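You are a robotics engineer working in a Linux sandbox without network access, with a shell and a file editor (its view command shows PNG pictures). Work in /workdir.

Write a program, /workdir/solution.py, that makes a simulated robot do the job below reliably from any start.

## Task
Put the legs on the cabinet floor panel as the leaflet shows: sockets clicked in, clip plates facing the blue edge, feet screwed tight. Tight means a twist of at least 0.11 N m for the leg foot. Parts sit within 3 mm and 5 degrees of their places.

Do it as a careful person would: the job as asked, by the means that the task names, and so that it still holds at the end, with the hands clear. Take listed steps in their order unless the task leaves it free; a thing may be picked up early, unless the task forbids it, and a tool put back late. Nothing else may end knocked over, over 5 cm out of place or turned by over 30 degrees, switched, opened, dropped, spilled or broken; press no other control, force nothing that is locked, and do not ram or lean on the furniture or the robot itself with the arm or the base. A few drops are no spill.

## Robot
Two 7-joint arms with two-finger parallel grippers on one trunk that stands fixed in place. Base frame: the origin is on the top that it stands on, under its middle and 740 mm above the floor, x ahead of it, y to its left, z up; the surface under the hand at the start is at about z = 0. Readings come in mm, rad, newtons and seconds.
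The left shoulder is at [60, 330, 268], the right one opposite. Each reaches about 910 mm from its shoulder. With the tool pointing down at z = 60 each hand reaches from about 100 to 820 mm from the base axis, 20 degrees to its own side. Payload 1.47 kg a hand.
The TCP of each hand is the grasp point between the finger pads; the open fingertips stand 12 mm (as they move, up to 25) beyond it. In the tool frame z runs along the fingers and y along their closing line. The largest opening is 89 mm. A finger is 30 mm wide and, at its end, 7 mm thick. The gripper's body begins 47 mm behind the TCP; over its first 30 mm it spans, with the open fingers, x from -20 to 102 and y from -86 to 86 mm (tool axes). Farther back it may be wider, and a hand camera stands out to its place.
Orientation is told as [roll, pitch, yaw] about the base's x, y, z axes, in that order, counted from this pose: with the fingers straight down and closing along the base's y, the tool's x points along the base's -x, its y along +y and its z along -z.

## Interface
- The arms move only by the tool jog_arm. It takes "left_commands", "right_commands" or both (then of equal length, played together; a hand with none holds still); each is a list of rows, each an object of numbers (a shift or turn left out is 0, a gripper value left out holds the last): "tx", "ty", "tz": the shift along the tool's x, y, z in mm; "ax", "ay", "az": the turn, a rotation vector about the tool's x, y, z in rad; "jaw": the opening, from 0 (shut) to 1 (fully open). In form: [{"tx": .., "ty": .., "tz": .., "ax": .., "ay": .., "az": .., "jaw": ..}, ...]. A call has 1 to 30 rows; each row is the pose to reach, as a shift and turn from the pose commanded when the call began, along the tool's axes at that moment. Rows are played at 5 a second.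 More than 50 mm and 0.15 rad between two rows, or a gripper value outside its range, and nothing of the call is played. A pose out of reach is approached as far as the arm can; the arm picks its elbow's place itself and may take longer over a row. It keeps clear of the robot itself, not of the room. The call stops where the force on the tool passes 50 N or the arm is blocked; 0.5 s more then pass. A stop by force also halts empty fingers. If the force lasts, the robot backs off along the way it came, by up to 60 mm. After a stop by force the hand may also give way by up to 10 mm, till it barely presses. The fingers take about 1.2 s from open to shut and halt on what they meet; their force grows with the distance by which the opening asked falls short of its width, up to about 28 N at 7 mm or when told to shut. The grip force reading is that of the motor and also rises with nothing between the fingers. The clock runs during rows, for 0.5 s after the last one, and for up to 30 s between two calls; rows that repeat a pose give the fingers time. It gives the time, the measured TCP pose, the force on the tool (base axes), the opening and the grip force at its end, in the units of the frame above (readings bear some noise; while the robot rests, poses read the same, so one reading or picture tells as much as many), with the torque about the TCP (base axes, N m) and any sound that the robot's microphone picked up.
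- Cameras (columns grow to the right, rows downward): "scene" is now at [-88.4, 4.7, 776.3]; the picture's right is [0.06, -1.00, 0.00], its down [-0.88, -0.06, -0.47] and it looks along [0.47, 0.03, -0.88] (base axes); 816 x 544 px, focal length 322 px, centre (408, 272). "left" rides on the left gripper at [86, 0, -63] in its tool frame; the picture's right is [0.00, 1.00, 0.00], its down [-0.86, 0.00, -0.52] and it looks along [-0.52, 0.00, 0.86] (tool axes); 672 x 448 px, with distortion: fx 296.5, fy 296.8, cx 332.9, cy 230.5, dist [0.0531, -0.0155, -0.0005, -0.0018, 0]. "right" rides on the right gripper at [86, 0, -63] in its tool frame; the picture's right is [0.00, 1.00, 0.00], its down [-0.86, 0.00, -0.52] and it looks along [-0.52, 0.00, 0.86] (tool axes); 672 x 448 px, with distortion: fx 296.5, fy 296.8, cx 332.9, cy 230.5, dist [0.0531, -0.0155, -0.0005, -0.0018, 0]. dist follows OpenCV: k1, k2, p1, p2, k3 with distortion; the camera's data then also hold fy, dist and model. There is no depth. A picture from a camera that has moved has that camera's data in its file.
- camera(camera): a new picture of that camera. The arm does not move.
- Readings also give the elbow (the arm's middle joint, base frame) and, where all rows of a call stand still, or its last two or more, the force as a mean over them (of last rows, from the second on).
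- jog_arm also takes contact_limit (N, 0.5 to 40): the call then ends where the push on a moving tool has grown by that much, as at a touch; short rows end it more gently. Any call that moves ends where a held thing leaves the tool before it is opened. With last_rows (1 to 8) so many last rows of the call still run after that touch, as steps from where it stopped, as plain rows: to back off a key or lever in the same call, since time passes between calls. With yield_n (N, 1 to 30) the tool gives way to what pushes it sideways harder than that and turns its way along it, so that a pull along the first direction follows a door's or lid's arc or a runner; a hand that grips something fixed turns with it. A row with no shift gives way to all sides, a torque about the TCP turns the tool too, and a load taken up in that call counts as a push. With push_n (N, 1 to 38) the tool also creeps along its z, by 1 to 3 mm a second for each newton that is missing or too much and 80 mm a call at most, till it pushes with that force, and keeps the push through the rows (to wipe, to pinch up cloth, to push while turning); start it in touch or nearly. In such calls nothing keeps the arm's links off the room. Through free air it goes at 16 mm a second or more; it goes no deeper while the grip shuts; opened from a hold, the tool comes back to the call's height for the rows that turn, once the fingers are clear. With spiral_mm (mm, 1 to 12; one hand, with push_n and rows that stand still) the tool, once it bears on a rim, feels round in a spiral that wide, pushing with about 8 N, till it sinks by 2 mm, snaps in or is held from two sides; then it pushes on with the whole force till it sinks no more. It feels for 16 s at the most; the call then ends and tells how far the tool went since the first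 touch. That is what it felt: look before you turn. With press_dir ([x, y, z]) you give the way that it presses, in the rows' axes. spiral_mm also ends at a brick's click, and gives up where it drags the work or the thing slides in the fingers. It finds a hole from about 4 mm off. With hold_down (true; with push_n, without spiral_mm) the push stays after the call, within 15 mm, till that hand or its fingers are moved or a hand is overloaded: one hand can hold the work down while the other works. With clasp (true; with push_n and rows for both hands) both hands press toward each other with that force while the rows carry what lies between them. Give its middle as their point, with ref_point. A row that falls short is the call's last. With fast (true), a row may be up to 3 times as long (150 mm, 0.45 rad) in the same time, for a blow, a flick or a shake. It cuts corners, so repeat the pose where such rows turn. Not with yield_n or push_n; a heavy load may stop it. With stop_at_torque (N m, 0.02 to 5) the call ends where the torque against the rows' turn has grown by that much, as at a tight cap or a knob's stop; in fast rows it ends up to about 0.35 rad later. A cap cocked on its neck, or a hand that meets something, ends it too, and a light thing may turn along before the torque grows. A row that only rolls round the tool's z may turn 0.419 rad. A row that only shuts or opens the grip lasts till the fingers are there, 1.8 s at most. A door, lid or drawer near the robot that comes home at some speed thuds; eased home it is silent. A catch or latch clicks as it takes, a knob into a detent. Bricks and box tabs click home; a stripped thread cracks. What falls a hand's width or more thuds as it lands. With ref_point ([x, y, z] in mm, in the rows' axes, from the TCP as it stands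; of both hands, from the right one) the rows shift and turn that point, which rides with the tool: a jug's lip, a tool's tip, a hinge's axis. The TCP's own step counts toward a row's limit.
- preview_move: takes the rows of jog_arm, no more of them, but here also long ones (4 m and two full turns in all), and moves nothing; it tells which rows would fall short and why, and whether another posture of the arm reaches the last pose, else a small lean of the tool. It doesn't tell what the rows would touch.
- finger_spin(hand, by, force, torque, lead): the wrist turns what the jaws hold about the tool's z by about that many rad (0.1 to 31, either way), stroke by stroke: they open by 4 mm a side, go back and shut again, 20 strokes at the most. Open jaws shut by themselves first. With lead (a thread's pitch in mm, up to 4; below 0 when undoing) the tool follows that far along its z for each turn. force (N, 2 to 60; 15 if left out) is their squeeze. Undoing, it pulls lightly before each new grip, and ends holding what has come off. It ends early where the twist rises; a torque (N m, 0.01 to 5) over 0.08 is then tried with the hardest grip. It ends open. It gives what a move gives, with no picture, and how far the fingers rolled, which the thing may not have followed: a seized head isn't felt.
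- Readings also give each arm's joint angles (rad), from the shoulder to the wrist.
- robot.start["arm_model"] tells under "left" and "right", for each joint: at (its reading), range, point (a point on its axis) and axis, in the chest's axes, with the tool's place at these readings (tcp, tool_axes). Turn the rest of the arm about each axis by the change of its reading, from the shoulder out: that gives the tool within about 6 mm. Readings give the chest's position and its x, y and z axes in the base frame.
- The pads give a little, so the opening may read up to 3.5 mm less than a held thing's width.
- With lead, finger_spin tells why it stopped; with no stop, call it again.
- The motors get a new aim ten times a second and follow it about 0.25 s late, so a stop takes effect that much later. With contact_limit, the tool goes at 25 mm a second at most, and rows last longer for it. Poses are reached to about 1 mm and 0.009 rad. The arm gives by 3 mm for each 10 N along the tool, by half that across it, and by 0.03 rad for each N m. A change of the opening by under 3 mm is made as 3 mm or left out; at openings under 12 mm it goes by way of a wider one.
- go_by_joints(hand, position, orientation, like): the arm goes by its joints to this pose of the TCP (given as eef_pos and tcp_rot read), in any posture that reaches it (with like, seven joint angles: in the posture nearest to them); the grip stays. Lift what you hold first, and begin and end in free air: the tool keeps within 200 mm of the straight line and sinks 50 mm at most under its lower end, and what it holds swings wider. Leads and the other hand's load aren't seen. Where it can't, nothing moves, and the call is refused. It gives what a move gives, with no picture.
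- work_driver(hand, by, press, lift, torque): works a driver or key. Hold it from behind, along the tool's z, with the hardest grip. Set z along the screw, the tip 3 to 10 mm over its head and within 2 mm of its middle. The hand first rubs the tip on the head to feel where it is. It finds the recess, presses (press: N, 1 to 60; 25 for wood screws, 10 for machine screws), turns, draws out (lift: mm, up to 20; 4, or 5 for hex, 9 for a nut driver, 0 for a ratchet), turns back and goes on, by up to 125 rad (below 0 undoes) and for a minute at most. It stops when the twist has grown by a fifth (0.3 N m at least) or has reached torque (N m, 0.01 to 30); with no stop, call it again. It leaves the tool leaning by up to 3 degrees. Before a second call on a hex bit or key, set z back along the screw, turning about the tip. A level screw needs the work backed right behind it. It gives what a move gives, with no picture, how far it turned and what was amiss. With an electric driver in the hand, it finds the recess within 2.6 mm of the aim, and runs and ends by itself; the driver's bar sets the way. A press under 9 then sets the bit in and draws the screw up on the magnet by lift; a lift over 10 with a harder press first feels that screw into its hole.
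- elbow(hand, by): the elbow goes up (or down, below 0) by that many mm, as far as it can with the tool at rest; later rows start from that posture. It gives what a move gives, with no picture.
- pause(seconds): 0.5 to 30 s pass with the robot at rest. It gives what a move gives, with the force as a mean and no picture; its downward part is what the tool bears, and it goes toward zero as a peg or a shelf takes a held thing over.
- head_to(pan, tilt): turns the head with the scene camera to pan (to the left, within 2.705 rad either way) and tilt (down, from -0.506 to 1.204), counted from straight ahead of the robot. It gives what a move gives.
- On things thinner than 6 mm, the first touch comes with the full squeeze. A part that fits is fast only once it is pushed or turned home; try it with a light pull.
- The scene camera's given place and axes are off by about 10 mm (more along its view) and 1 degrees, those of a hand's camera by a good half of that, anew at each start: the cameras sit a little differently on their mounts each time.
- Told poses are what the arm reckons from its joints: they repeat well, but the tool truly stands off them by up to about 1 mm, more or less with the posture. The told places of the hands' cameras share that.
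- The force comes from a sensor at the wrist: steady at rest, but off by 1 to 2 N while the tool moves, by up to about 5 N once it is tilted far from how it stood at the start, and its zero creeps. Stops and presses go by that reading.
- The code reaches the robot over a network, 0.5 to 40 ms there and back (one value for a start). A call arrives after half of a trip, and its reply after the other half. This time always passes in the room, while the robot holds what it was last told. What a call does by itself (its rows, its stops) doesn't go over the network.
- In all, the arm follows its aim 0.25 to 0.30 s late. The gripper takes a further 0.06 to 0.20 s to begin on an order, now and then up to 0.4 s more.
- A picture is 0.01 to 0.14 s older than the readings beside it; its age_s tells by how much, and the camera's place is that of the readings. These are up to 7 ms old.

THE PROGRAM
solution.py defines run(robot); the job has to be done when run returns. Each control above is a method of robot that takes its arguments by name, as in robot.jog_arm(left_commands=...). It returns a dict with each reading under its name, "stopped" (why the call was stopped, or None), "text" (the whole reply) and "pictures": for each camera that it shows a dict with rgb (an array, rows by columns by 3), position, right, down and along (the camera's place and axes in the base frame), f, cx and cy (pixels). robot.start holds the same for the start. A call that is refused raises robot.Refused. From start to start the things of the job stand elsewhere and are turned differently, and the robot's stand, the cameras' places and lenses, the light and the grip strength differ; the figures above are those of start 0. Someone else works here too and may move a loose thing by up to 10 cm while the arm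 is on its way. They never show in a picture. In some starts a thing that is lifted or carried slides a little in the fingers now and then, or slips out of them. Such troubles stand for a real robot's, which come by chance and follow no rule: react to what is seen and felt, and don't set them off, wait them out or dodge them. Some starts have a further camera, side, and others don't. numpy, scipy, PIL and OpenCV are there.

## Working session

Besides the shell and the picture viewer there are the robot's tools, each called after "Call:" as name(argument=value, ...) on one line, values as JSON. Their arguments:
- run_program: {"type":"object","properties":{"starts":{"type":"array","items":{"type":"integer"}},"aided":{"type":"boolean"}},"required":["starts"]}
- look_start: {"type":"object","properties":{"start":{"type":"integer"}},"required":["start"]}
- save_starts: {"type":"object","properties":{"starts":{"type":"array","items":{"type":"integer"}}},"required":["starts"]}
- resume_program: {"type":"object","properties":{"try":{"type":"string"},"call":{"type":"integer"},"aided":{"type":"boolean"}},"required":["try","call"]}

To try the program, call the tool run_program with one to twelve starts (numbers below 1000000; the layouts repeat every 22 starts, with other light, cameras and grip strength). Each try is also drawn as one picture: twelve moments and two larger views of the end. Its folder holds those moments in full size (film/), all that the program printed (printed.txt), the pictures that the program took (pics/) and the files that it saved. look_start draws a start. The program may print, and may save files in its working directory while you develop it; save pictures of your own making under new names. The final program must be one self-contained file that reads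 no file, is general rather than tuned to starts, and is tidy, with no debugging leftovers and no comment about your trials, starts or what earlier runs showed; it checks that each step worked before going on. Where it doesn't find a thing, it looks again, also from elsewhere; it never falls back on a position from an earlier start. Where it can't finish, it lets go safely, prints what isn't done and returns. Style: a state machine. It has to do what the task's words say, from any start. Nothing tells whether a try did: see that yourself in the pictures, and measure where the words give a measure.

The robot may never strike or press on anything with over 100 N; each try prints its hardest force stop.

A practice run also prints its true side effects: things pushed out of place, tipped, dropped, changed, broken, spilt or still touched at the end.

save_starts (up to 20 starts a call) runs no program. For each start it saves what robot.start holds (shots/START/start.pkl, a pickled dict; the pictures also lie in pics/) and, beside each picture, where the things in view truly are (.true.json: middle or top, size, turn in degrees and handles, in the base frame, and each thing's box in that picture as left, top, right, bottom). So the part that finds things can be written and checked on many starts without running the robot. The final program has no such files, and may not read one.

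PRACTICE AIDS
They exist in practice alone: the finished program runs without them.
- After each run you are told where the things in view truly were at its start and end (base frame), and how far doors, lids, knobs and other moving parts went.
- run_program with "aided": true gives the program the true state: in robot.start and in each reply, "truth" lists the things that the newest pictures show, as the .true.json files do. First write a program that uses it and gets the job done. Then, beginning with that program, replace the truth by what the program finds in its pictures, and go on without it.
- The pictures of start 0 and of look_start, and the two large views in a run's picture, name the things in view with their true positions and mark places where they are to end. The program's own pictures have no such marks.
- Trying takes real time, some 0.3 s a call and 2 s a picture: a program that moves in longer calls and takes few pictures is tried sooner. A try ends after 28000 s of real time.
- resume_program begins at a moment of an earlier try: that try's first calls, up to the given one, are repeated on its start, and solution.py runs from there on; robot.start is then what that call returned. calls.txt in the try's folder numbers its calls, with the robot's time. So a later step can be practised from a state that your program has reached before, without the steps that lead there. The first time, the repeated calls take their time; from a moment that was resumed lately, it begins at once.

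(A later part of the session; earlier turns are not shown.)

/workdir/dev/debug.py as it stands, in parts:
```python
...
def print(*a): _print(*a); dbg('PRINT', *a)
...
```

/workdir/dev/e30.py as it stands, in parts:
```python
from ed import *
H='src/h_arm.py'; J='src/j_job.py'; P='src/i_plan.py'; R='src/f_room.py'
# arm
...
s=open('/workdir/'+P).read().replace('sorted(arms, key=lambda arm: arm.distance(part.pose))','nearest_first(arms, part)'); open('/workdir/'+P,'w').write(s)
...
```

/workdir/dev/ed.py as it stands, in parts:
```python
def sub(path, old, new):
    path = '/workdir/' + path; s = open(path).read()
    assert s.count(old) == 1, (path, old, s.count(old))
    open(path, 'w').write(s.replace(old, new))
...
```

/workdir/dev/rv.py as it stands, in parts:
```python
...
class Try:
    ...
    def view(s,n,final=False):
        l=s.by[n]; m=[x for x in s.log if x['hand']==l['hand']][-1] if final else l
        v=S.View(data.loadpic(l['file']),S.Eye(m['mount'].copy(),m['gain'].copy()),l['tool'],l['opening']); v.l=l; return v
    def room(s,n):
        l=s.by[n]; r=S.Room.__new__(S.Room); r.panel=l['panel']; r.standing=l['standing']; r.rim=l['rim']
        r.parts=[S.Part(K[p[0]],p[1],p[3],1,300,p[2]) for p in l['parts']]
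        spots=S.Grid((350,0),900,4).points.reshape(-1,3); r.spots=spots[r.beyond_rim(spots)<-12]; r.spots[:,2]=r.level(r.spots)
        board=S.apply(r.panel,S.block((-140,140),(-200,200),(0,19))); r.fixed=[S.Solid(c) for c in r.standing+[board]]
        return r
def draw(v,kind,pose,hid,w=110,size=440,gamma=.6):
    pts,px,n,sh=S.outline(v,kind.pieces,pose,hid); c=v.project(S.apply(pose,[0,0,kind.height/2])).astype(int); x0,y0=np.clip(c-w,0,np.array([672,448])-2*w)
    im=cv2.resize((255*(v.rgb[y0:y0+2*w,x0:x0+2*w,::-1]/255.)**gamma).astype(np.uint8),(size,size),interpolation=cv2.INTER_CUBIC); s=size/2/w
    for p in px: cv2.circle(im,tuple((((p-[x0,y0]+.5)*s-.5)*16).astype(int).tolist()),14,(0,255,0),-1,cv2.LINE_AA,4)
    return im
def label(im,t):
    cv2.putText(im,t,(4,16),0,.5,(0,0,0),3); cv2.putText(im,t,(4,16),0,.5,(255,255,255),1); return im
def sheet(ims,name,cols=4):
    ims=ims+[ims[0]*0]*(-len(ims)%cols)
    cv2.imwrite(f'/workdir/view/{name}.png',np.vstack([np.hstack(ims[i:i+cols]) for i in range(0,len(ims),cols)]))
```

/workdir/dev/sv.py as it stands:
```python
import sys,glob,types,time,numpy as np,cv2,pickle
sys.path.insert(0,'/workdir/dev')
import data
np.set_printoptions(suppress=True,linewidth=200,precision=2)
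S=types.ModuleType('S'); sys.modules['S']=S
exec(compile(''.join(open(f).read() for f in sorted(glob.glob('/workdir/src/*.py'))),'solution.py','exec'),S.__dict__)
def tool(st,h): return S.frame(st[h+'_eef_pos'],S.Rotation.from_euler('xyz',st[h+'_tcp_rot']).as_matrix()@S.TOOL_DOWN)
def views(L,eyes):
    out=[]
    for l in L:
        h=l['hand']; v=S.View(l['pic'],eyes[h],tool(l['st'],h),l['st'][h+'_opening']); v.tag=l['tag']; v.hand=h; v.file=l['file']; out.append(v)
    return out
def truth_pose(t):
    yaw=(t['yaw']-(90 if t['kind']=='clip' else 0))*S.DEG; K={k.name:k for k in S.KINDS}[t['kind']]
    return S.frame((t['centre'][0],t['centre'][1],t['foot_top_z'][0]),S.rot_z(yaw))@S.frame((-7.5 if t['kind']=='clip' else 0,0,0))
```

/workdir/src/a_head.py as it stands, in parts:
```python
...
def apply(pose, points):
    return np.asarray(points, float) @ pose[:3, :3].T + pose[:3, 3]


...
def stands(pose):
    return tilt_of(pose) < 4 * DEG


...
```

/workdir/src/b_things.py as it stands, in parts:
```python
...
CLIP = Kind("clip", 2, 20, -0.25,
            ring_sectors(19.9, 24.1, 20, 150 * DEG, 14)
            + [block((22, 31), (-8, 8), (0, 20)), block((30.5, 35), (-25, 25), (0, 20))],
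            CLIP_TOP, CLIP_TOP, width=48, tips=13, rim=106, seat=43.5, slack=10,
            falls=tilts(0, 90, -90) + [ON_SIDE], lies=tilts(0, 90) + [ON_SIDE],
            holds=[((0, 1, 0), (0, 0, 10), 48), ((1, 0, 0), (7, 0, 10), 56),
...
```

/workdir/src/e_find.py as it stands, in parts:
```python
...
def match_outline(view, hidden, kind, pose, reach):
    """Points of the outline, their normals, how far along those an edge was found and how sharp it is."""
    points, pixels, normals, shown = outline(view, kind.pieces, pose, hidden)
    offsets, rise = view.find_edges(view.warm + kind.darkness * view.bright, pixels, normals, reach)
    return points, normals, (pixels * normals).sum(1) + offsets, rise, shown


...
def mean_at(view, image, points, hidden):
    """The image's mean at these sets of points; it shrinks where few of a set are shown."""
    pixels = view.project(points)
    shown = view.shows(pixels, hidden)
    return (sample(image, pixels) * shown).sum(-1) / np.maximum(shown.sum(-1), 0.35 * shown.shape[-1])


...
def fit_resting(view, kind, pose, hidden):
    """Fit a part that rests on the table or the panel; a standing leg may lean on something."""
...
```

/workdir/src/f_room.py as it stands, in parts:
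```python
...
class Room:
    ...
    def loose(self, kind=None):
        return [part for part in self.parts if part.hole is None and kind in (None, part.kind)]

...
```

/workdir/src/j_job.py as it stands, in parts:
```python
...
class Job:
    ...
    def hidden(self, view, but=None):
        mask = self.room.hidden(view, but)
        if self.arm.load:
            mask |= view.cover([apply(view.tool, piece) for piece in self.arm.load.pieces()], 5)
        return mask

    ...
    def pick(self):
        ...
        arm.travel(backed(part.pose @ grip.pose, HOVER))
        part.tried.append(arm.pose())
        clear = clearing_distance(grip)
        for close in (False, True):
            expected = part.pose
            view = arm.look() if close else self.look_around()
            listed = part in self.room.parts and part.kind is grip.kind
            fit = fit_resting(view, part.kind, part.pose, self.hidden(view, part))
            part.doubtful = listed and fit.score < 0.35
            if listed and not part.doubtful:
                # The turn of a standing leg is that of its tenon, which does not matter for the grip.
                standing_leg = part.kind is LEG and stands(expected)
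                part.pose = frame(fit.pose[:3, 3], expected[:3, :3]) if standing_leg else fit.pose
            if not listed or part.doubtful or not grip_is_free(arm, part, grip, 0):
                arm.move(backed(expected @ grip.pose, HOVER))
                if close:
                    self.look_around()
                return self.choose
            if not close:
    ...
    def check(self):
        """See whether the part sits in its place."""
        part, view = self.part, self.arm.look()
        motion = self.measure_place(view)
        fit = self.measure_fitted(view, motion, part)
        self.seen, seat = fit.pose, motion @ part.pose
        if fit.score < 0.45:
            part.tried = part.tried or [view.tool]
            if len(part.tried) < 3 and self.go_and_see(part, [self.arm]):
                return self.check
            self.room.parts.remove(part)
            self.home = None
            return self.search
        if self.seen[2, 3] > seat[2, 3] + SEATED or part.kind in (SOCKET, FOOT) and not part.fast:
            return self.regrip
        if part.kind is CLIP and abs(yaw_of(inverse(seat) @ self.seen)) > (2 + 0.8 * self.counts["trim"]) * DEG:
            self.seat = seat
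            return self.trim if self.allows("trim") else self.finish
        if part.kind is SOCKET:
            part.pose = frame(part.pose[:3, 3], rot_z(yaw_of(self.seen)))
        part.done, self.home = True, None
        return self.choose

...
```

View /workdir/runs/037_start144/film.png

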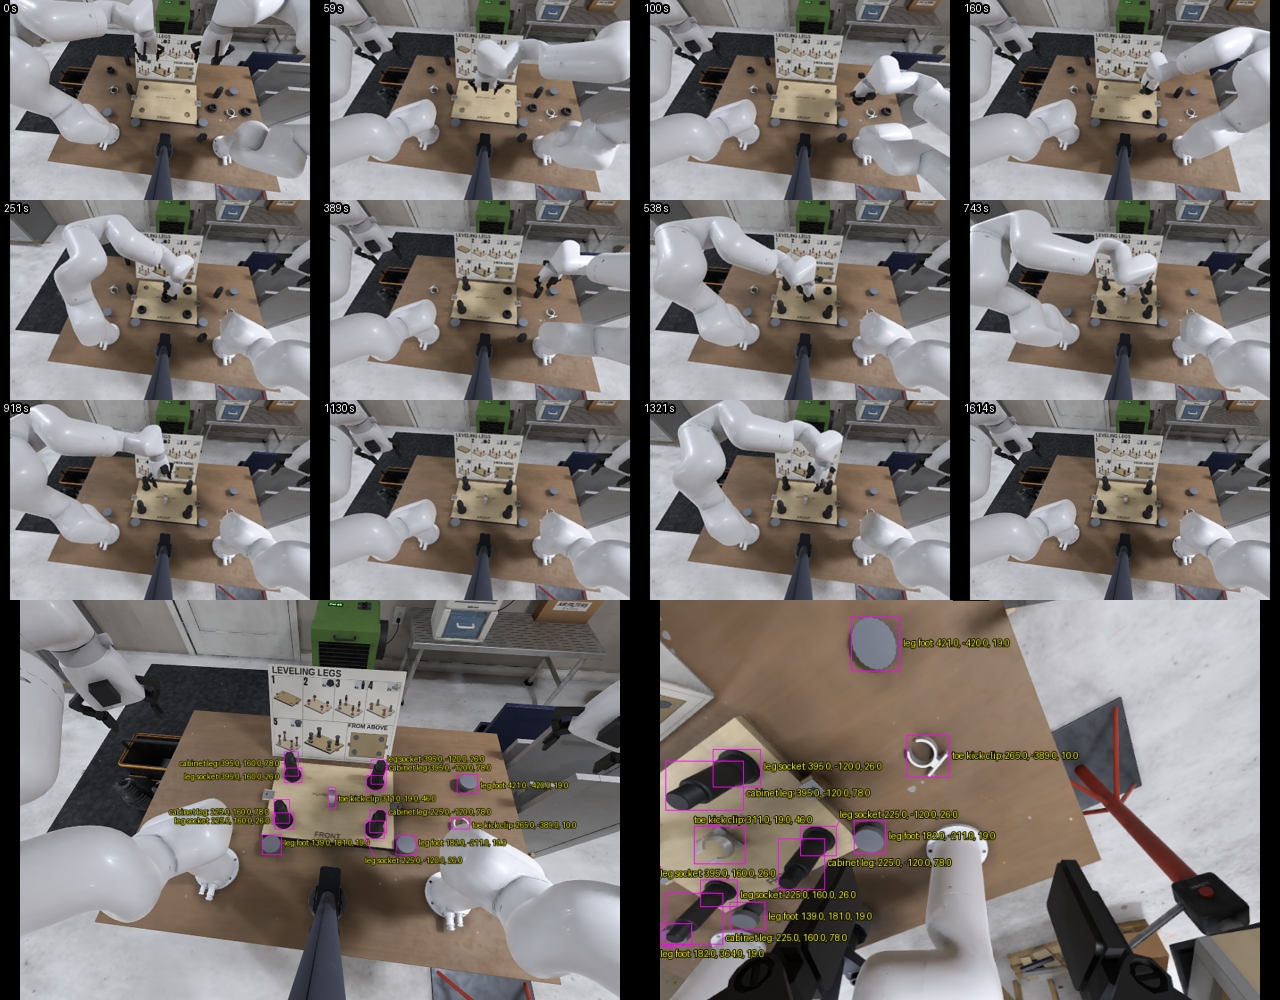

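```bash
cd /workdir; cat src/c_view.py src/e_find.py; sed -n 577,587p runs/037_start144/debug.txt | cut -c1-200;  sed -n 662,671p runs/037_start145/debug.txt | cut -c1-200; sed -n 684,695p runs/037_start145/debug.txt | cut -c1-200; cat /tmp/ra.txt /tmp/rb.txt | wc -l
```

```text
# ------------------------------------------------------------------------------------ pictures

@dataclass(eq=False)
class Eye:
    """What has been learnt about one hand camera."""
    mount: np.ndarray = field(default_factory=lambda: np.zeros(6))   # shift and turn from the told place
    gain: np.ndarray = field(default_factory=lambda: np.full(3, 1 / 150))   # brings the panel to PANEL_COLOUR


PANEL_COLOUR = np.array([1.17, 1.04, 0.82])
TABLE_COLOUR = np.array([0.78, 0.62, 0.48])


def ramp(values, low, high):
    return np.clip((values - low) / (high - low), 0, 1)


def sample(image, pixels, outside=0.0):
    return map_coordinates(image, [pixels[..., 1], pixels[..., 0]], order=1, cval=outside)


def paint(mask, pixels, value=1):
    """Fill the convex hull of the pixels."""
    hull = cv2.convexHull(np.round(np.clip(pixels, -4000, 4000) * 16).astype(np.int32))
    cv2.fillConvexPoly(mask, hull, value, shift=4)


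class View:
    """A picture of a hand camera with its geometry and its colour classes."""

    def __init__(self, picture, eye, tool, opening):
        self.rgb, self.eye, self.tool, self.opening = picture["rgb"], eye, tool, opening
        u, _, v = np.linalg.svd(np.array([picture["right"], picture["down"], picture["along"]]).T)
        self.told = frame(picture["position"], u @ v)
        self.focal = np.array([picture["f"], picture.get("fy", picture["f"])])
        self.middle = np.array([picture["cx"], picture["cy"]]) - 0.5
        self.lens = picture.get("dist", (0, 0, 0, 0, 0))
        self.refresh()

    def aim(self, mount):
        pose = self.told @ frame(mount[:3], turn(mount[3:6]))
        self.centre, self.axes = pose[:3, 3], pose[:3, :3]
        return self

    def refresh(self):
        """Take over the eye's present calibration."""
        self.aim(self.eye.mount)
        image = cv2.GaussianBlur(self.rgb.astype(np.float32), (0, 0), 0.6) * self.eye.gain.astype(np.float32)
        self.bright = image.mean(2)
        self.warm = image[..., 0] - image[..., 2]
        self.wood = ramp(cv2.GaussianBlur(self.warm, (0, 0), 0.6) / np.maximum(self.bright, 0.34), 0.2, 0.28)
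        weight = cv2.blur(self.wood, (81, 81)) + 0.03
        tone = self.bright * weight / (cv2.blur(self.wood * np.minimum(self.bright, 0.65), (81, 81)) + 0.03 * 0.55)
        self.light = (1 - self.wood) * ramp(tone, 0.6, 0.8)
        self.dark = (1 - self.wood) * (1 - ramp(tone, 0.8, 1.05))
        self.fingers = self.cover([apply(self.tool, piece) for piece in finger_pieces(self.opening)], 4)

    def distort(self, plane):
        k1, k2, p1, p2, k3 = self.lens
        x, y = plane[..., 0], plane[..., 1]
        rr = np.minimum(x * x + y * y, 2.6)
        scale = 1 + rr * (k1 + rr * (k2 + rr * k3))
        return np.stack([x * scale + 2 * p1 * x * y + p2 * (rr + 2 * x * x),
                         y * scale + p1 * (rr + 2 * y * y) + 2 * p2 * x * y], -1)

    def project(self, points):
        local = (points - self.centre) @ self.axes
        return self.distort(local[..., :2] / np.maximum(local[..., 2:], 1)) * self.focal + self.middle

    def on_level(self, pixels, height):
        """Where the rays of these pixels meet a level plane."""
        bent = (pixels - self.middle) / self.focal
        plane = bent.copy()
        for _ in range(5):
            plane += bent - self.distort(plane)
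        rays = np.concatenate([plane, np.ones_like(plane[..., :1])], -1) @ self.axes.T
        return self.centre + rays * (height - self.centre[2]) / np.minimum(rays[..., 2:], -1e-3)

    def cover(self, pieces, margin=0):
        """Mask of the pixels that these convex pieces cover."""
        mask = np.zeros(self.bright.shape, np.uint8)
        for piece in pieces:
            ahead = piece[(piece - self.centre) @ self.axes[:, 2] > 15]
            if len(ahead) > 2:
                paint(mask, self.project(ahead))
        return cv2.dilate(mask, np.ones((2 * margin + 1,) * 2, np.uint8)) if margin else mask

    def shows(self, pixels, hidden=None):
        """Which of the pixels lie in the picture and are not hidden."""
        rows, columns = self.bright.shape
        u, v = np.round(pixels[..., 0]).astype(int), np.round(pixels[..., 1]).astype(int)
        inside = (u >= 4) & (u < columns - 4) & (v >= 4) & (v < rows - 4)
        hidden = self.fingers if hidden is None else hidden
        return inside & (hidden[np.clip(v, 0, rows - 1), np.clip(u, 0, columns - 1)] == 0)

    def colours(self, points):
        """The raw colours at those of the points that are shown."""
        pixels = self.project(points)
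        u, v = np.round(pixels[self.shows(pixels)]).astype(int).T
        return self.rgb[v, u].astype(float)

    def find_edges(self, image, pixels, normals, reach):
        """For each pixel, the offset along its normal at which the image rises most, and that rise."""
        steps = np.arange(-reach - 1, reach + 1.01, 0.5)
        along = np.stack([-normals[:, 1], normals[:, 0]], 1)[:, None]
        line = pixels[:, None] + normals[:, None] * steps[:, None]
        profile = sum(sample(image, line + along * k) for k in (-1, 0, 1)) / 3
        rise, steps = profile[:, 4:] - profile[:, :-4], steps[2:-2]
        peak = (rise * (1 - 0.4 * (steps / reach) ** 2)).argmax(1)
        top = rise[np.arange(len(peak)), peak]
        weight = np.clip(rise - 0.7 * top[:, None], 0, None) * (np.abs(steps - steps[peak, None]) < 2.1)
        offsets = (weight * steps).sum(1) / np.maximum(weight.sum(1), 1e-9)
        return offsets, np.where((peak > 0) & (peak < len(steps) - 1), top, 0.0)


class Grid:
    """A square patch of the table top, cut into cells."""

    def __init__(self, middle, half, cell):
        steps = np.arange(-half, half + cell / 2, cell)
        self.cell = cell
        self.points = np.stack(np.meshgrid(middle[0] + steps, middle[1] + steps, [0.0], indexing="ij"), -1)[:, :, 0]

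    def read(self, view, image, height, hidden=None):
        """The image as it lies on a level plane, and where it is seen."""
        pixels = view.project(self.points + UP * height).astype(np.float32)
        return cv2.remap(image, pixels, None, cv2.INTER_LINEAR), view.shows(pixels, hidden).astype(np.float32)


# ------------------------------------------------------------------------------- finding parts

def outline(view, pieces, pose, hidden):
    """Points on the silhouette of these pieces, with their pixels and outward normals."""
    points, normals, hulls = [], [], []
    for piece in pieces:
        pixels = view.project(apply(pose, piece))
        order = cv2.convexHull(pixels.astype(np.float32), returnPoints=False)[:, 0]
        sides = np.roll(pixels[order], -1, 0) - pixels[order]
        outward = unit(sides[:, ::-1] * (1, -1))
        hulls.append((outward, (outward * pixels[order]).sum(1)))
        lengths = np.r_[0, np.cumsum(np.linalg.norm(sides, axis=1))]
        at = np.interp(np.arange(1, lengths[-1], max(2.5, lengths[-1] / 150)), lengths, np.arange(len(lengths)))
        side, share = at.astype(int), (at % 1)[:, None]
        points.append(piece[order[side]] * (1 - share) + piece[np.roll(order, -1)[side]] * share)
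        normals.append(outward[side])
    points, normals = np.vstack(points), np.vstack(normals)
    pixels = view.project(apply(pose, points))
    free = np.all([((pixels + normals * step) @ outward.T - levels).max(1) > 0
                   for outward, levels in hulls for step in (0.5, 2.5)], 0)
    shown = free & view.shows(pixels, hidden)
    return points[shown], pixels[shown], normals[shown], shown.sum() / max(free.sum(), 1)


def match_outline(view, hidden, kind, pose, reach):
    """Points of the outline, their normals, how far along those an edge was found and how sharp it is."""
    points, pixels, normals, shown = outline(view, kind.pieces, pose, hidden)
    offsets, rise = view.find_edges(view.warm + kind.darkness * view.bright, pixels, normals, reach)
    return points, normals, (pixels * normals).sum(1) + offsets, rise, shown


def fit_part(looks, kind, pose, pivot, spread, reaches=(8, 5, 3, 2.5)):
    """Move a pose till the part's outline lies on edges; the score is high where it does, with no wood inside.

    A look is a view with the mask of what is hidden in it. The pose shifts and turns in the pivot
    frame; spread tells how far it may be off along each of the six freedoms."""
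    spread, values, local = np.array(spread, float), np.zeros(6), inverse(pivot) @ pose

    def moved(v):
        return pivot @ frame(v[:3] * spread[:3], turn(v[3:] * spread[3:])) @ local

    def misses(v):
        at = moved(v)
        return np.concatenate([(view.project(apply(at, points)) * normals).sum(1) - found
                               for (view, _), (points, normals, found, _, _) in zip(looks, matches)])

    for reach in reaches:
        matches = [match_outline(view, hidden, kind, moved(values), reach) for view, hidden in looks]
        rise, shown = np.concatenate([match[3] for match in matches]), np.mean([match[4] for match in matches])
        if len(rise) < 12:
            return Part(kind, pose, 0.0, shown, np.inf)
        strength, miss = ramp(rise, 0.02, max(0.05, 0.6 * np.median(rise))), misses(values)
        slopes = np.stack([(misses(values + 0.01 * step) - miss) / 0.01 for step in np.eye(6)], 1)
        change = np.zeros(6)
        for scale in reach * np.array([1, 0.5, 0.25, 0.2, 0.2]):
            weight = 0.5 * strength / (1 + ((miss + slopes @ change) / scale) ** 2)
            change = -np.linalg.solve((slopes.T * weight) @ slopes + np.eye(6), slopes.T @ (weight * miss) + values)
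        values = values + change
    pose, agreement = moved(values), np.mean(strength * ramp(-np.abs(misses(values)), -1.6, -0.8))
    not_wood = np.mean([mean_at(view, 1 - view.wood, apply(pose, kind.inner), view.fingers) for view, _ in looks])
    return Part(kind, pose, agreement * not_wood * ramp(shown, 0.1, 0.25), shown,
                np.linalg.norm(pose[:3, 3] - looks[0][0].centre) / max(shown, 0.05))


def ranked(parts):
    return sorted(parts, key=lambda part: -part.score)


def mean_at(view, image, points, hidden):
    """The image's mean at these sets of points; it shrinks where few of a set are shown."""
    pixels = view.project(points)
    shown = view.shows(pixels, hidden)
    return (sample(image, pixels) * shown).sum(-1) / np.maximum(shown.sum(-1), 0.35 * shown.shape[-1])


def right_tone(view, kind, marks, hidden):
    return ramp(mean_at(view, view.dark if kind.darkness > 0 else view.light, marks, hidden), 0.4, 0.8)


def likeness(view, kind, places, axes, hidden):
    """How well the colours agree with a part of this kind at each of these places."""
    not_wood = mean_at(view, 1 - view.wood, places[:, None] + kind.inner @ axes.T, hidden)
    return not_wood * right_tone(view, kind, places[:, None] + kind.marks @ axes.T, hidden)


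def propose(view, kind, spots, hidden):
    """Poses, standing on some of these spots, at which the colours agree with the kind."""
    if kind is CLIP:
        spots = spots[mean_at(view, view.light, spots[:, None] + circle(22, 19, 12), hidden) > 0.4]
        spots = spots[mean_at(view, view.light, spots[:, None] + circle(5, 10, 5), hidden) < 0.4]
        yaws = np.arange(0, 360, 10) * DEG
    else:
        spots = spots[mean_at(view, 1 - view.wood, spots[:, None] + kind.inner[::7], hidden) > 0.6]
        yaws = [0.0]
    if not len(spots):
        return []
    scores = np.stack([likeness(view, kind, spots, rot_z(yaw), hidden) for yaw in yaws], 1)
    best, poses = scores.max(1), []
    while best.max() > (0.5 if kind is CLIP else 0.7) and len(poses) < 12:
        index = best.argmax()
        near = np.linalg.norm(spots - spots[index], axis=1) < 18
        poses.append(frame(spots[near & (best > best[index] - 0.02)].mean(0), rot_z(yaws[scores[index].argmax()])))
        best[near] = 0
    return poses


def fit_resting(view, kind, pose, hidden):
    """Fit a part that rests on the table or the panel; a standing leg may lean on something."""
    looks, upright = [(view, hidden)], stands(pose)
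    twist = 0 if upright and kind in (SOCKET, FOOT) else 0.3
    fit = fit_part(looks, kind, pose, frame(apply(pose, UP * kind.height / 2)), (8, 8, 0, 0, 0, twist))
    if kind is LEG and upright and fit.score < 0.6:
        leaning = fit_part(looks, kind, pose, pose, (8, 8, 0, 0.05, 0.05, twist))
        if leaning.score > fit.score + 0.15:
            at_grip = apply(leaning.pose, UP * (LEG.tips + 12))
            return replace(leaning, pose=frame((*at_grip[:2], pose[2, 3]), rot_z(yaw_of(leaning.pose))))
    return fit


def find_parts(view, spots, hidden):
    """The parts that this view shows standing on any of the spots."""
    guesses = [fit_resting(view, kind, pose, hidden) for kind in KINDS for pose in propose(view, kind, spots, hidden)]
    for part in guesses:
        tone = right_tone(view, part.kind, apply(part.pose, part.kind.marks), hidden)
        part.score *= tone * ramp(part.shown, 0.2, 0.45)
    parts, taken = [], np.zeros(hidden.shape, np.uint8)
    for part in ranked(guesses):
        cover = view.cover(part.pieces())
        if part.score > 0.5 and (cover & taken).sum() < 0.5 * cover.sum():
            parts.append(part)
            taken |= cover
    return parts


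def square_yaw(view, pose, hidden):
    """The pose of a socket, turned so that its axes run along the sides of its square hole."""
    patch = block(np.arange(9, 17.1, 0.5), np.linspace(-9, 9, 13), (SOCKET.height,))
    pixels = view.project(np.stack([apply(pose, patch @ rot_z(yaw).T) for yaw in np.arange(360) * DEG]))
    shade = np.log(sample(view.bright, pixels) + 0.05).reshape(360, -1, 13)
    shown = view.shows(pixels, hidden).reshape(360, -1, 13)
    steps = (np.diff(shade, axis=1) * shown[:, 1:] * shown[:, :-1]).mean(2)
    score = (steps ** 2).sum(1).reshape(4, 90).sum(0)
    near = score.argmax() + np.arange(-10, 11)
    weight = np.clip(score[near % 90] - 0.85 * score.max(), 0, None) + 1e-9
    return pose @ frame(axes=rot_z(weight @ near / weight.sum() * DEG))


def find_lumps(looks, spots):
    """Places among the spots on which all the looks that show them agree that something lies."""
    points, votes, seen = spots + UP * 15, 0, 0
    for view, hidden in looks:
        pixels = view.project(points)
        shown = view.shows(pixels, hidden) & (np.linalg.norm(points - view.centre, axis=1) < 1.9 * view.centre[2])
        votes, seen = votes + shown * (1 - sample(view.wood, pixels)), seen + shown
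    filled, lumps = spots[(votes > 0.8 * seen) & (seen > 1)][:3000], []
    while len(filled):
        apart = np.linalg.norm(filled[:, None, :2] - filled[:, :2], axis=-1)
        core = apart[(apart < 25).sum(1).argmax()]
        if (core < 25).sum() < 22:
            break
        lump = filled[core < 25].mean(0)
        for _ in range(3):
            lump = filled[np.linalg.norm(filled - lump, axis=1) < 55].mean(0)
        lumps.append(lump)
        filled = filled[(np.linalg.norm(filled - lump, axis=1) > 55) & (core > 25)]
    return lumps


def fit_fallen(looks, kind, near, backdrop):
    """Fit a part that lies in any way, somewhere near this place; the backdrop is not wood, but no part either."""
    discount = 0.15 if kind is CLIP else 0.6
    images = [(view, np.where(hidden, 0.7, 1 - view.wood - discount * view.light * view.cover(backdrop, 6)))
              for view, hidden in looks]
    images = [(view, cv2.GaussianBlur(image, (0, 0), 3)) for view, image in images]
    spots = block(np.arange(-42, 43, 7), np.arange(-42, 43, 7), (0, PANEL_TOP / 2, PANEL_TOP)) + (*near[:2], 0)

    def guess(axes):
        pose = kind.resting(axes, np.zeros(3))
        points = spots[:, None] + apply(pose, kind.corners[::len(kind.corners) // 40])
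        scores = np.mean([sample(image, view.project(points), 0.7).mean(-1) for view, image in images], 0)
        return Part(kind, shifted(pose, spots[scores.argmax()]), scores.max())

    def fit(part, reaches, spin=0):
        pose = part.pose @ frame(axes=rot_z(spin * DEG))
        return fit_part(looks, kind, pose, frame(part.middle()), (10, 10, 8, 0.2, 0.2, 0.2), reaches)

    rough = []
    for lie in kind.falls:
        yaws = np.arange(0, 360 if kind is CLIP or abs(lie[2, 2]) < 0.99 else 1, 20) * DEG
        rough += [fit(part, (14, 8, 5)) for part in ranked(guess(rot_z(yaw) @ lie) for yaw in yaws)[:10]]
    return ranked(fit(part, (8, 5, 3, 2.5), spin) for part in ranked(rough)[:4]
                  for spin in ((0, 30, 60) if kind is LEG else (0,)))[0]


== pick cpu83 right clip [310.7, 9.3, 53.4] hole None lean 40 room 17 op 62
   425 t676 r jog1  [294.3 -465.1 349.7] [-0.1 -0.1 149.9] F[0.1 -0.5 0.4] T[0.06 0.02 0.01] op61.9  
   426 t680 r go_  [309.6 99.1 163.2] [0.0 -40.0 -89.1] F[-1.4 -0.1 0.7] T[0.13 -0.16 0.15] op61.9  
   427 t682 r jog1 cont8 [309.3 100.7 138.6] [0.0 -40.1 -89.1] F[-1.4 -0.1 0.8] T[0.14 -0.16 0.16] op61.9  
   428 look
   429 t685 r jog3 cont8 [310.6 58.3 89.5] [-0.7 -40.1 -88.7] F[-1.2 -0.2 0.8] T[0.13 -0.14 0.14] op61.9  
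   430 look
   431 t687 r jog3  [310.1 100.0 139.2] [0.0 -39.7 -89.5] F[-1.3 0.0 1.2] T[0.14 -0.16 0.15] op61.9  
   432 look
== choose cpu83
  loose [('f', 182.0, 364.0, 1.0), ('f', 139.0, 181.0, 0.9), ('c', 272.0, -386.0, 0.8), ('f', 183.0, -211.0, 0.7), ('f', 421.0, -419.0, 0.9), ('c', 311.0, 9.0, 0.8, '?', 't90')]
== pick cpu127 left clip [170.9, 173.4, 23.8] hole None lean 30 room 11 op 70
   490 t816 l jog1  [144.1 154.4 152.3] [0.1 -15.0 16.4] F[0.8 -0.1 0.4] T[0.02 0.04 0.04] op70.1  
   491 t818 l go_  [189.3 101.8 120.6] [-3.3 -29.8 104.4] F[-0.9 0.2 -0.2] T[0.04 -0.13 -0.08] op70.1  
   492 look
   493 t821 l jog3 cont8 [185.7 131.7 68.8] [-3.3 -29.9 104.5] F[-0.5 -0.1 -0.1] T[0.05 -0.10 -0.06] op70.1  
   494 look
   495 t822 l jog3  [188.3 101.3 120.3] [-3.3 -29.9 104.0] F[-0.7 0.2 -0.4] T[0.02 -0.12 -0.08] op70.1  
   496 look
== choose cpu127
  loose [('f', -41.0, -95.0, 1.0), ('f', 95.0, -194.0, 1.0), ('f', 449.0, -416.0, 0.9), ('f', 574.0, -567.0, 0.9), ('c', 171.0, 173.0, 0.9, '?', 't90')]
== pick cpu134 left clip [171.0, 173.1, 24.1] hole None lean 30 room 12 op 70
   506 t840 l jog1  [200.6 187.1 159.2] [0.1 -15.0 -138.6] F[0.8 -0.2 0.8] T[0.04 0.05 0.02] op70.1  
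   507 t841 l jog3  [200.7 187.4 214.3] [0.1 -15.0 -138.6] F[1.0 -0.3 0.9] T[0.06 0.08 0.01] op70.1  
   508 t844 l go_  [191.1 101.6 145.4] [-3.0 -29.9 104.7] F[-0.8 0.4 -0.5] T[0.01 -0.12 -0.08] op70.1  
   509 t845 l jog1 cont8 [190.2 102.3 121.3] [-2.4 -30.0 104.6] F[-1.0 -0.1 -0.3] T[0.05 -0.16 -0.10] op70.1  
   510 look
   511 t848 l jog3 cont8 [185.8 132.0 68.6] [-3.0 -30.0 104.3] F[-0.9 -0.1 -0.3] T[0.06 -0.15 -0.10] op70.1  
   512 look
   513 t849 l jog3  [191.2 102.0 121.6] [-2.5 -29.9 104.6] F[-1.2 0.6 -0.6] T[0.01 -0.18 -0.10] op70.1  
   514 look
== choose cpu134
  loose [('f', -41.0, -95.0, 1.0), ('f', 95.0, -194.0, 1.0), ('f', 449.0, -416.0, 0.9), ('f', 574.0, -567.0, 0.9), ('c', 171.0, 173.0, 0.8, '?', 't90')]
111
```

```bash
cd /workdir/dev; cat > t90.py <<'E'
from rv import *
ims=[]
for tag,ns in (('037_start144',(428,430)),('037_start145',(492,494))):
    T=Try(tag)
    for n in ns:
        v=T.view(n); room=T.room(n); part=[p for p in room.loose(S.CLIP) if not S.stands(p.pose)][0]; hid=room.hidden(v,part)
        fit=S.fit_resting(v,S.CLIP,part.pose,hid)
        m=S.match_outline(v,hid,S.CLIP,fit.pose,2.5); nw=S.mean_at(v,1-v.wood,S.apply(fit.pose,S.CLIP.inner),v.fingers)
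        print(n,round(fit.score,2),round(fit.shown,2),'notwood',nw.round(2),'rise',np.percentile(m[3],[10,50,90]).round(2),(fit.pose-part.pose)[:3,3].round(1))
        ims.append(label(draw(v,S.CLIP,part.pose,hid,130,400,1),f'{n} before'))
        ims.append(label(draw(v,S.CLIP,fit.pose,hid,130,400,1),f'{n} {fit.score:.2f}'))
        v.rgb=(np.dstack([v.wood]*3)*255).astype(np.uint8); ims.append(draw(v,S.CLIP,fit.pose,hid,130,400,1))
sheet(ims,'a',3)
E
python3 t90.py; tail -3 /tmp/rb.txt | cut -c1-200; pgrep -fa t89
```

```text
428 0.59 1.0 notwood 0.89 rise [0.02 0.08 0.11] [0.2 0.2 0. ]
430 0.31 1.0 notwood 0.65 rise [0.   0.05 0.1 ] [ 0.1 -1.1  0. ]
492 0.76 1.0 notwood 0.95 rise [0.05 0.09 0.15] [ 0.5 -0.4  0. ]
494 0.23 1.0 notwood 0.46 rise [0.   0.06 0.11] [-0.3  0.2  0. ]
222 lS0 rS1 rS3 rS~20w46 rS2 rL1 rL3 rL0 lL2 lC~20w56 lC[lrlr]0 SH rC~20w56 rC[lrlr]1 rF<180>1 rF<180>3 lF<180>0 lF~20w53 lF<180>2 review rows 436 fl 39 24s 
223 lS0 lS2 lS1 rS3 rL1 rL3 rL0 rL~20w38 rL2 rC[lrlr]1 lC[lrlr]0 lF<180>0 lF<180>2 lF<180>1 lF~20w53 lF<180>3 review rows 406 fl 33 20s 
224 rS1 rS3 lS0 lS2 lL0 lL2 lL1 rL3 rC[lrlr]1 rC[lrlr]0 rF<180>1 rF<180>3 lF<180>0 rF~20w53 rF<180>2 review rows 381 fl 36 21s 
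```

View /workdir/view/a.png

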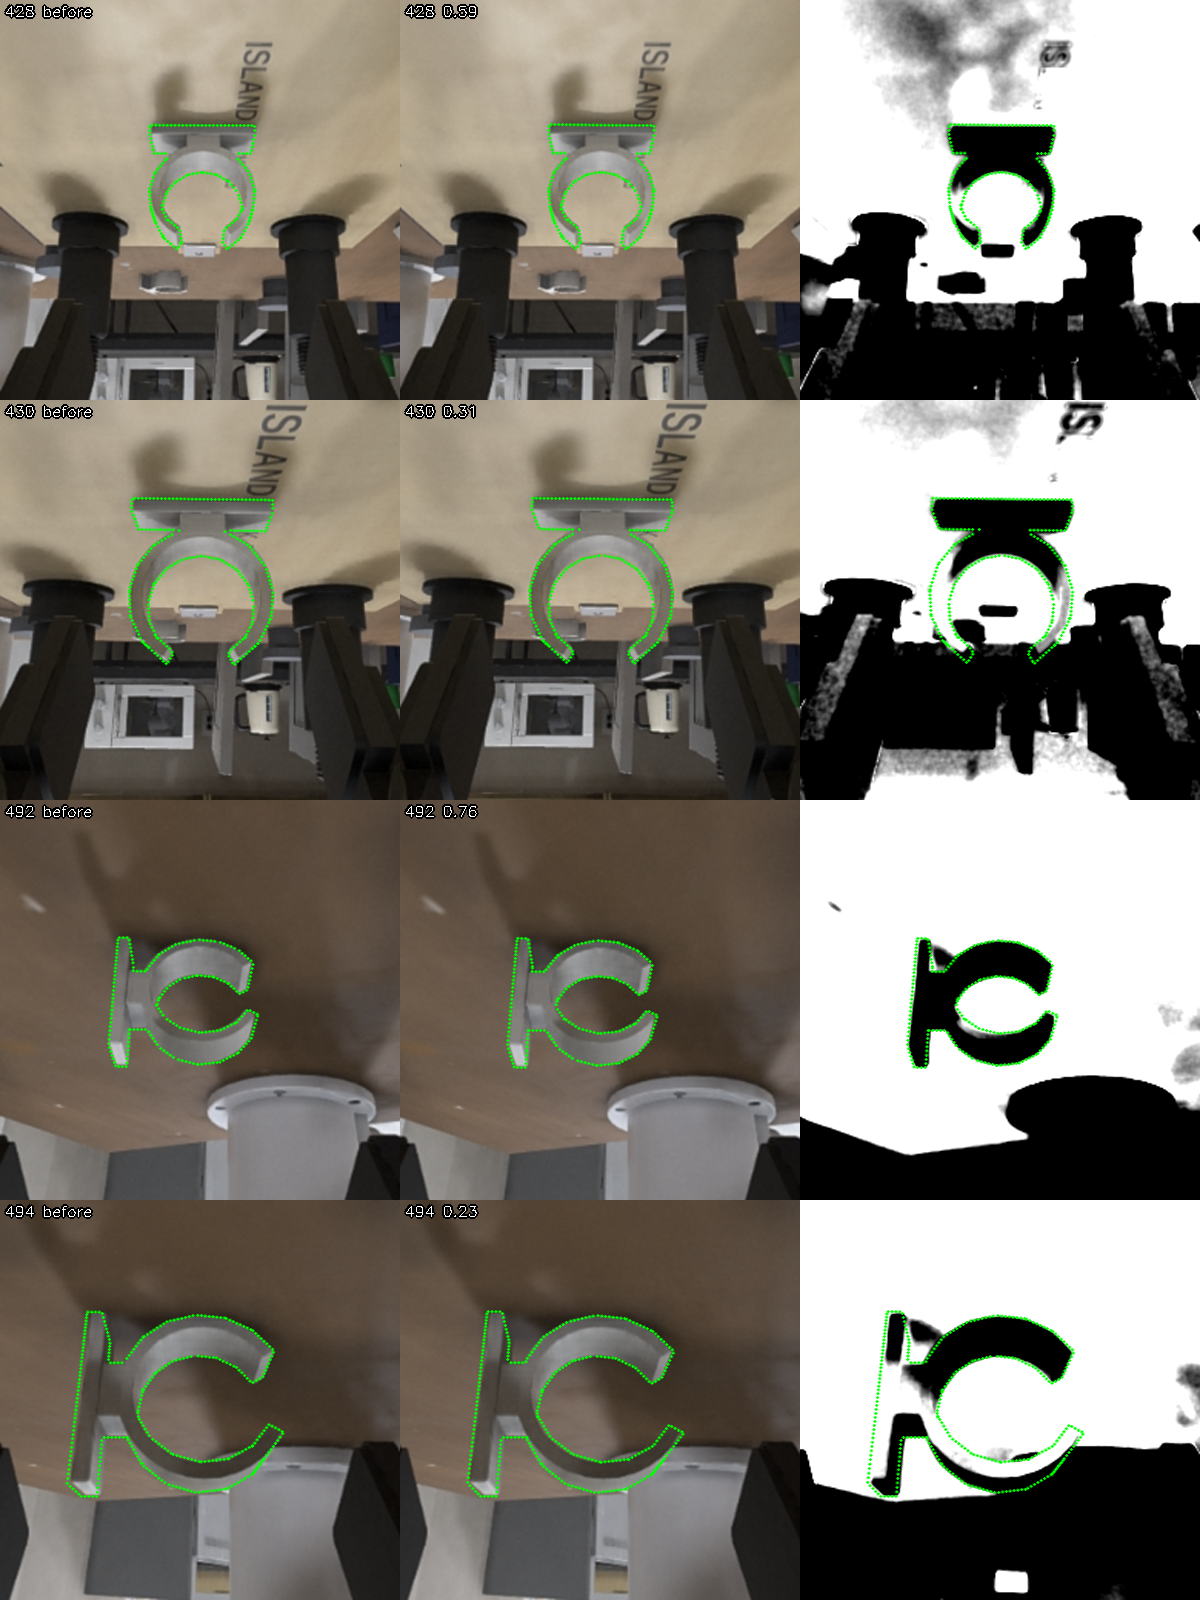

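```bash
cd /workdir; python3 - <<'E'
import glob,re,numpy as np,collections
D=collections.defaultdict(list)
for f in glob.glob('runs/03[0-7]_start*/debug.txt'):
    st=None
    for l in open(f):
        if l.startswith('== '): st=l.split()[1]
        m=re.match(r'  fitted (\w+) (\d) s([\d.]+)',l)
        if m: D[st,m[1]].append((float(m[3]),f[5:17]))
        m=re.match(r'  load (\w+) s([\d.]+)',l)
        if m: D['load',m[1]].append((float(m[2]),f[5:17]))
for k,v in D.items(): v.sort(); print(k,len(v),np.percentile([a for a,_ in v],[5,25,50]).round(2),v[:6])
E
```

```text
('load', 'socket') 346 [0.71 0.84 0.92] [(0.42, '037_start148'), (0.53, '032_start18/'), (0.54, '032_start21/'), (0.59, '037_start145'), (0.59, '037_start146'), (0.6, '033_start115')]
('check', 'socket') 146 [0.91 1.   1.  ] [(0.0, '033_start18/'), (0.0, '033_start18/'), (0.02, '033_start18/'), (0.13, '033_start113'), (0.19, '033_start113'), (0.27, '033_start113')]
('load', 'leg') 342 [0.65 0.79 0.87] [(0.04, '037_start147'), (0.22, '036_start116'), (0.41, '036_start116'), (0.44, '033_start119'), (0.54, '033_start113'), (0.54, '037_start147')]
('aim', 'socket') 140 [0.99 1.   1.  ] [(0.88, '032_start19/'), (0.96, '032_start17/'), (0.96, '037_start150'), (0.98, '032_start17/'), (0.98, '033_start113'), (0.99, '032_start18/')]
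('check', 'leg') 143 [0.06 0.8  0.87] [(0.0, '032_start19/'), (0.0, '032_start19/'), (0.01, '032_start34/'), (0.02, '032_start17/'), (0.02, '032_start19/'), (0.04, '032_start17/')]
('load', 'clip') 182 [0.35 0.53 0.63] [(0.23, '033_start18/'), (0.26, '032_start18/'), (0.26, '033_start115'), (0.26, '037_start146'), (0.27, '037_start148'), (0.3, '037_start148')]
('check', 'clip') 135 [0.13 0.63 0.73] [(0.06, '032_start19/'), (0.07, '032_start18/'), (0.07, '032_start18/'), (0.07, '032_start34/'), (0.08, '032_start18/'), (0.09, '032_start34/')]
('load', 'foot') 341 [0.56 0.77 0.87] [(0.13, '037_start143'), (0.15, '036_start121'), (0.31, '033_start113'), (0.35, '032_start34/'), (0.39, '037_start146'), (0.41, '037_start148')]
('check', 'foot') 109 [0.81 0.86 0.94] [(0.64, '036_start116'), (0.77, '033_start18/'), (0.78, '032_start34/'), (0.79, '032_start18/'), (0.8, '032_start18/'), (0.81, '032_start18/')]
```

```bash
cd /workdir; python3 - <<'E'
import glob,re,numpy as np,collections
D=collections.defaultdict(list)
for f in glob.glob('runs/03[0-7]_start*/debug.txt'):
    st=prev=None; n=0
    for l in open(f):
        if l.startswith('== '): prev,st=st,l.split()[1]
        if l.endswith(' look\n'): n=int(l.split()[0])
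        m=re.match(r'  fitted (\w+) (\d) s([\d.]+)',l)
        if m and st=='check' and prev not in('check','recover'): D[prev,m[1]].append((float(m[3]),f[5:17],n))
        m=re.match(r'  load (\w+) s([\d.]+).*moved (.*)',l)
        if m and float(m[2])<.32: print(f[5:17],n,st,l[:150].rstrip())
for k,v in D.items(): v.sort(); print(k,len(v),np.percentile([a[0] for a in v],[5,25,50]).round(2),v[:6])
E
```

```text
033_start115 352 aim   load clip s0.26 in tool [6.64, 1.1, 33.68] ax[-28.9, 0.2] yaw161.9 moved [0.0, -0.0, 0.1] [-0.0, -0.0, -0.3]
037_start148 409 pick   load clip s0.30 in tool [6.13, 0.79, 33.86] ax[-28.7, 0.0] yaw-164.1 moved [-0.0, 0.8, 0.6] [0.0, -0.1, 2.2]
037_start148 432 aim   load clip s0.27 in tool [5.98, -0.62, 34.49] ax[-28.4, -0.4] yaw161.5 moved [-0.1, -0.1, -0.2] [0.0, 0.1, 0.1]
037_start143 456 pick   load foot s0.13 in tool [10.12, -0.0, 40.5] ax[-28.3, 0.1] yaw81.2 moved [0.0, 0.1, -0.2] [0.0, -0.0, 0.0]
036_start121 376 pick   load clip s0.31 in tool [5.86, -0.24, 34.09] ax[-28.9, -0.0] yaw-161.7 moved [0.1, -0.2, -0.0] [-0.0, 0.1, -0.1]
036_start121 692 pick   load foot s0.15 in tool [9.42, -0.22, 41.3] ax[-28.4, 0.2] yaw80.9 moved [-0.2, 0.0, -0.0] [-0.0, 0.0, -0.0]
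032_start18/ 592 aim   load clip s0.26 in tool [5.98, 0.49, 34.41] ax[-29.3, 0.1] yaw161.3 moved [0.2, -0.2, 0.6] [-0.0, -0.1, -0.5]
036_start116 277 put_down   load leg s0.22 in tool [-61.76, 0.44, 19.76] ax[57.3, 0.1] yaw-89.5 moved [-0.0, -0.6, 0.3] [-0.1, -0.0, -6.2]
037_start147 308 pick   load leg s0.04 in tool [0.16, 0.77, 75.01] ax[-0.1, 0.1] yaw-8.6 moved [-0.3, -0.7, -0.0] [-0.0, -0.1, -21.3]
033_start18/ 479 aim   load clip s0.23 in tool [6.52, -0.74, 35.34] ax[-29.0, -0.2] yaw160.6 moved [-0.3, -1.0, -0.3] [0.0, 0.0, -0.3]
033_start113 664 pick   load foot s0.31 in tool [7.85, -0.52, 41.99] ax[-19.9, -0.4] yaw-31.6 moved [0.4, 0.4, -0.2] [-0.0, -0.1, -0.0]
037_start150 434 aim   load clip s0.30 in tool [7.33, -0.34, 34.06] ax[-28.7, 0.2] yaw160.7 moved [-0.2, -0.4, -0.2] [0.0, 0.0, 0.5]
037_start146 369 aim   load clip s0.26 in tool [5.98, 0.26, 34.56] ax[-28.7, 0.1] yaw162.5 moved [0.2, 0.4, 0.1] [-0.0, -0.0, 0.8]
('let_go', 'socket') 139 [0.97 1.   1.  ] [(0.89, '033_start110', 100), (0.91, '032_start19/', 80), (0.91, '037_start150', 110), (0.92, '037_start148', 119), (0.93, '037_start147', 145), (0.94, '033_start18/', 102)]
('let_go', 'leg') 134 [0.73 0.82 0.88] [(0.6, '037_start133', 233), (0.64, '037_start146', 269), (0.65, '033_start121', 270), (0.66, '033_start121', 251), (0.7, '037_start148', 336), (0.71, '036_start121', 282)]
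('let_go', 'clip') 58 [0.56 0.68 0.76] [(0.48, '037_start145', 432), (0.51, '033_start110', 314), (0.53, '036_start117', 390), (0.57, '033_start115', 314), (0.58, '032_start19/', 570), (0.6, '033_start115', 369)]
('screw', 'foot') 109 [0.81 0.86 0.94] [(0.64, '036_start116', 796), (0.77, '033_start18/', 580), (0.78, '032_start34/', 756), (0.79, '032_start18/', 1149), (0.8, '032_start18/', 1776), (0.81, '032_start18/', 1449)]
('review', 'clip') 48 [0.5  0.58 0.7 ] [(0.47, '036_start117', 906), (0.49, '037_start147', 1077), (0.5, '032_start17/', 1097), (0.5, '037_start133', 771), (0.5, '037_start146', 811), (0.51, '033_start110', 901)]
('trim', 'clip') 20 [0.67 0.72 0.76] [(0.66, '033_start121', 309), (0.67, '037_start146', 350), (0.68, '033_start110', 351), (0.68, '037_start134', 360), (0.71, '036_start117', 326), (0.72, '033_start112', 358)]
```

```bash
cd /workdir/dev; python3 - <<'E'
from ed import *
sub('src/j_job.py', """            part.doubtful = listed and fit.score < 0.35
            if listed and not part.doubtful:
""", """            # In the hand's shadow a part takes on the colour of the wood; less is asked with each new attempt.
            part.doubtful = listed and fit.score < (0.2 if close else 0.35) / len(part.tried)
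            if listed and fit.score > 0.35:
""")
sub('src/j_job.py', "        if fit.score < 0.45:\n", "        if fit.score < (0.3 if part.kind is CLIP else 0.45):\n")
E
grep -n "tried" ../src/*.py | cut -c1-170; grep -hv " review " /tmp/ra.txt /tmp/rb.txt | cut -c1-330; cat /tmp/ra.txt /tmp/rb.txt | wc -l; cat x41.py x43.py
```

```text
../src/b_things.py:94:    tried: list = field(default_factory=list)    # tool poses from which it could not be made out or gripped
../src/b_things.py:102:    def was_tried(self, pose):
../src/b_things.py:103:        return any(row_count(pose, old) < 6 for old in self.tried)
../src/f_room.py:134:                    vars(old).update(vars(part), tried=old.tried)
../src/g_body.py:9:SWINGS, BRANCHES = np.tile(np.arange(-46, 47) * DEG, 2), np.repeat([1, -1], 93)          # the postures tried
../src/i_plan.py:134:                 + 20 * part.was_tried(backed(part.pose @ grip.pose, HOVER)))
../src/i_plan.py:147:    return next((pose for pose in poses if not part.was_tried(pose)
../src/j_job.py:84:                part.tried.append(pose)
../src/j_job.py:223:            part = replace(fits[0], tried=thing.tried)
../src/j_job.py:277:            self.part.pose, self.part.tried = shifted(self.part.pose, pushed * unit(shift)), []
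../src/j_job.py:286:        part.tried.append(arm.pose())
../src/j_job.py:294:            part.doubtful = listed and fit.score < (0.2 if close else 0.35) / len(part.tried)
../src/j_job.py:486:            part.tried = part.tried or [view.tool]
../src/j_job.py:487:            if len(part.tried) < 3 and self.go_and_see(part, [self.arm]):
../src/j_job.py:506:        self.part.tried, self.counts["trim"] = [], 1
114

_rng = [None]; _plan = {}; _carries = Counter()
_fly = Arm.fly
def fly(self, pose):
    if self.load and CUR[0] == 'aim':
        if _rng[0] is None:
            _rng[0] = np.random.default_rng(int(abs(self.robot.start['left_eef_pos'][0] * 10) + self.room.panel[0, 3] * 1000))
            for kind in KINDS: _plan[kind] = _rng[0].integers(kind.count)
        kind = self.load.kind
        if _plan[kind] == len([p for p in self.room.parts if p.kind is kind and p.done]):
            _plan[kind] = -1
            a, b = self.read('joint angles'), posture(self.hand, pose)
            mid = tool_pose(self.hand, a + (b - a) * min(1, _rng[0].uniform(0.3, 1.2)))
            _fly(self, mid if posture(self.hand, mid) is not None else pose)
            dbg('PRINT injected drop', kind.name, _r(self.pose()[:3, 3]))
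            d = _rng[0].uniform(-8, 8, 3) * (1, 1, 0)
            self.play([dict(row(d * k), jaw=(self.width + 14) / 89) for k in (1, 2, 3)])
            self.play([row((0, 0, 0))] * 3)
            self.grip(0)
    _fly(self, pose)
Arm.fly = fly

_rng = [None]; _plan = {}; _carries = Counter()
_fly = Arm.fly
def fly(self, pose):
    if self.load and CUR[0] == 'aim':
        if _rng[0] is None:
            _rng[0] = np.random.default_rng(int(abs(self.robot.start['left_eef_pos'][0] * 10) + self.room.panel[0, 3] * 1000))
            for kind in KINDS: _plan[kind] = _rng[0].integers(kind.count)
        kind = self.load.kind
        if _plan[kind] == len([p for p in self.room.parts if p.kind is kind and p.done]):
            _plan[kind] = -1
            a, b = self.read('joint angles'), posture(self.hand, pose)
            mid = tool_pose(self.hand, a + (b - a) * min(1, _rng[0].uniform(0.3, 1.2)))
            _fly(self, mid if posture(self.hand, mid) is not None else pose)
            dbg('PRINT injected drop', kind.name, _r(self.pose()[:3, 3]))
            d = _rng[0].uniform(-8, 8, 3) * (1, 1, 0)
            self.play([dict(row(d * k), jaw=(self.width + 14) / 89) for k in (1, 2, 3)])
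            self.play([row((0, 0, 0))] * 3)
            self.grip(0)
    _fly(self, pose)
Arm.fly = fly

_choose = Job.choose; _shoved = set()
def choose(self):
    steps = self.open_steps()
    if steps and not any(p.doubtful for p in self.room.parts):
        kind = steps[0][0]
        fallen = [p for p in self.room.loose(kind) if not stands(p.pose)]
        if fallen and kind not in _shoved:
            _shoved.add(kind)
            self.room.parts.sort(key=lambda p: p not in fallen)
            return self.shove
    return _choose(self)
Job.choose = choose
```

```bash
cd /workdir; cat dev/mk.sh; dev/mk.sh x41.py
```

```text
#!/bin/sh
cd /workdir; cat src/*.py dev/debug.py dev/$1 > solution.py; python3 -m py_compile solution.py
```

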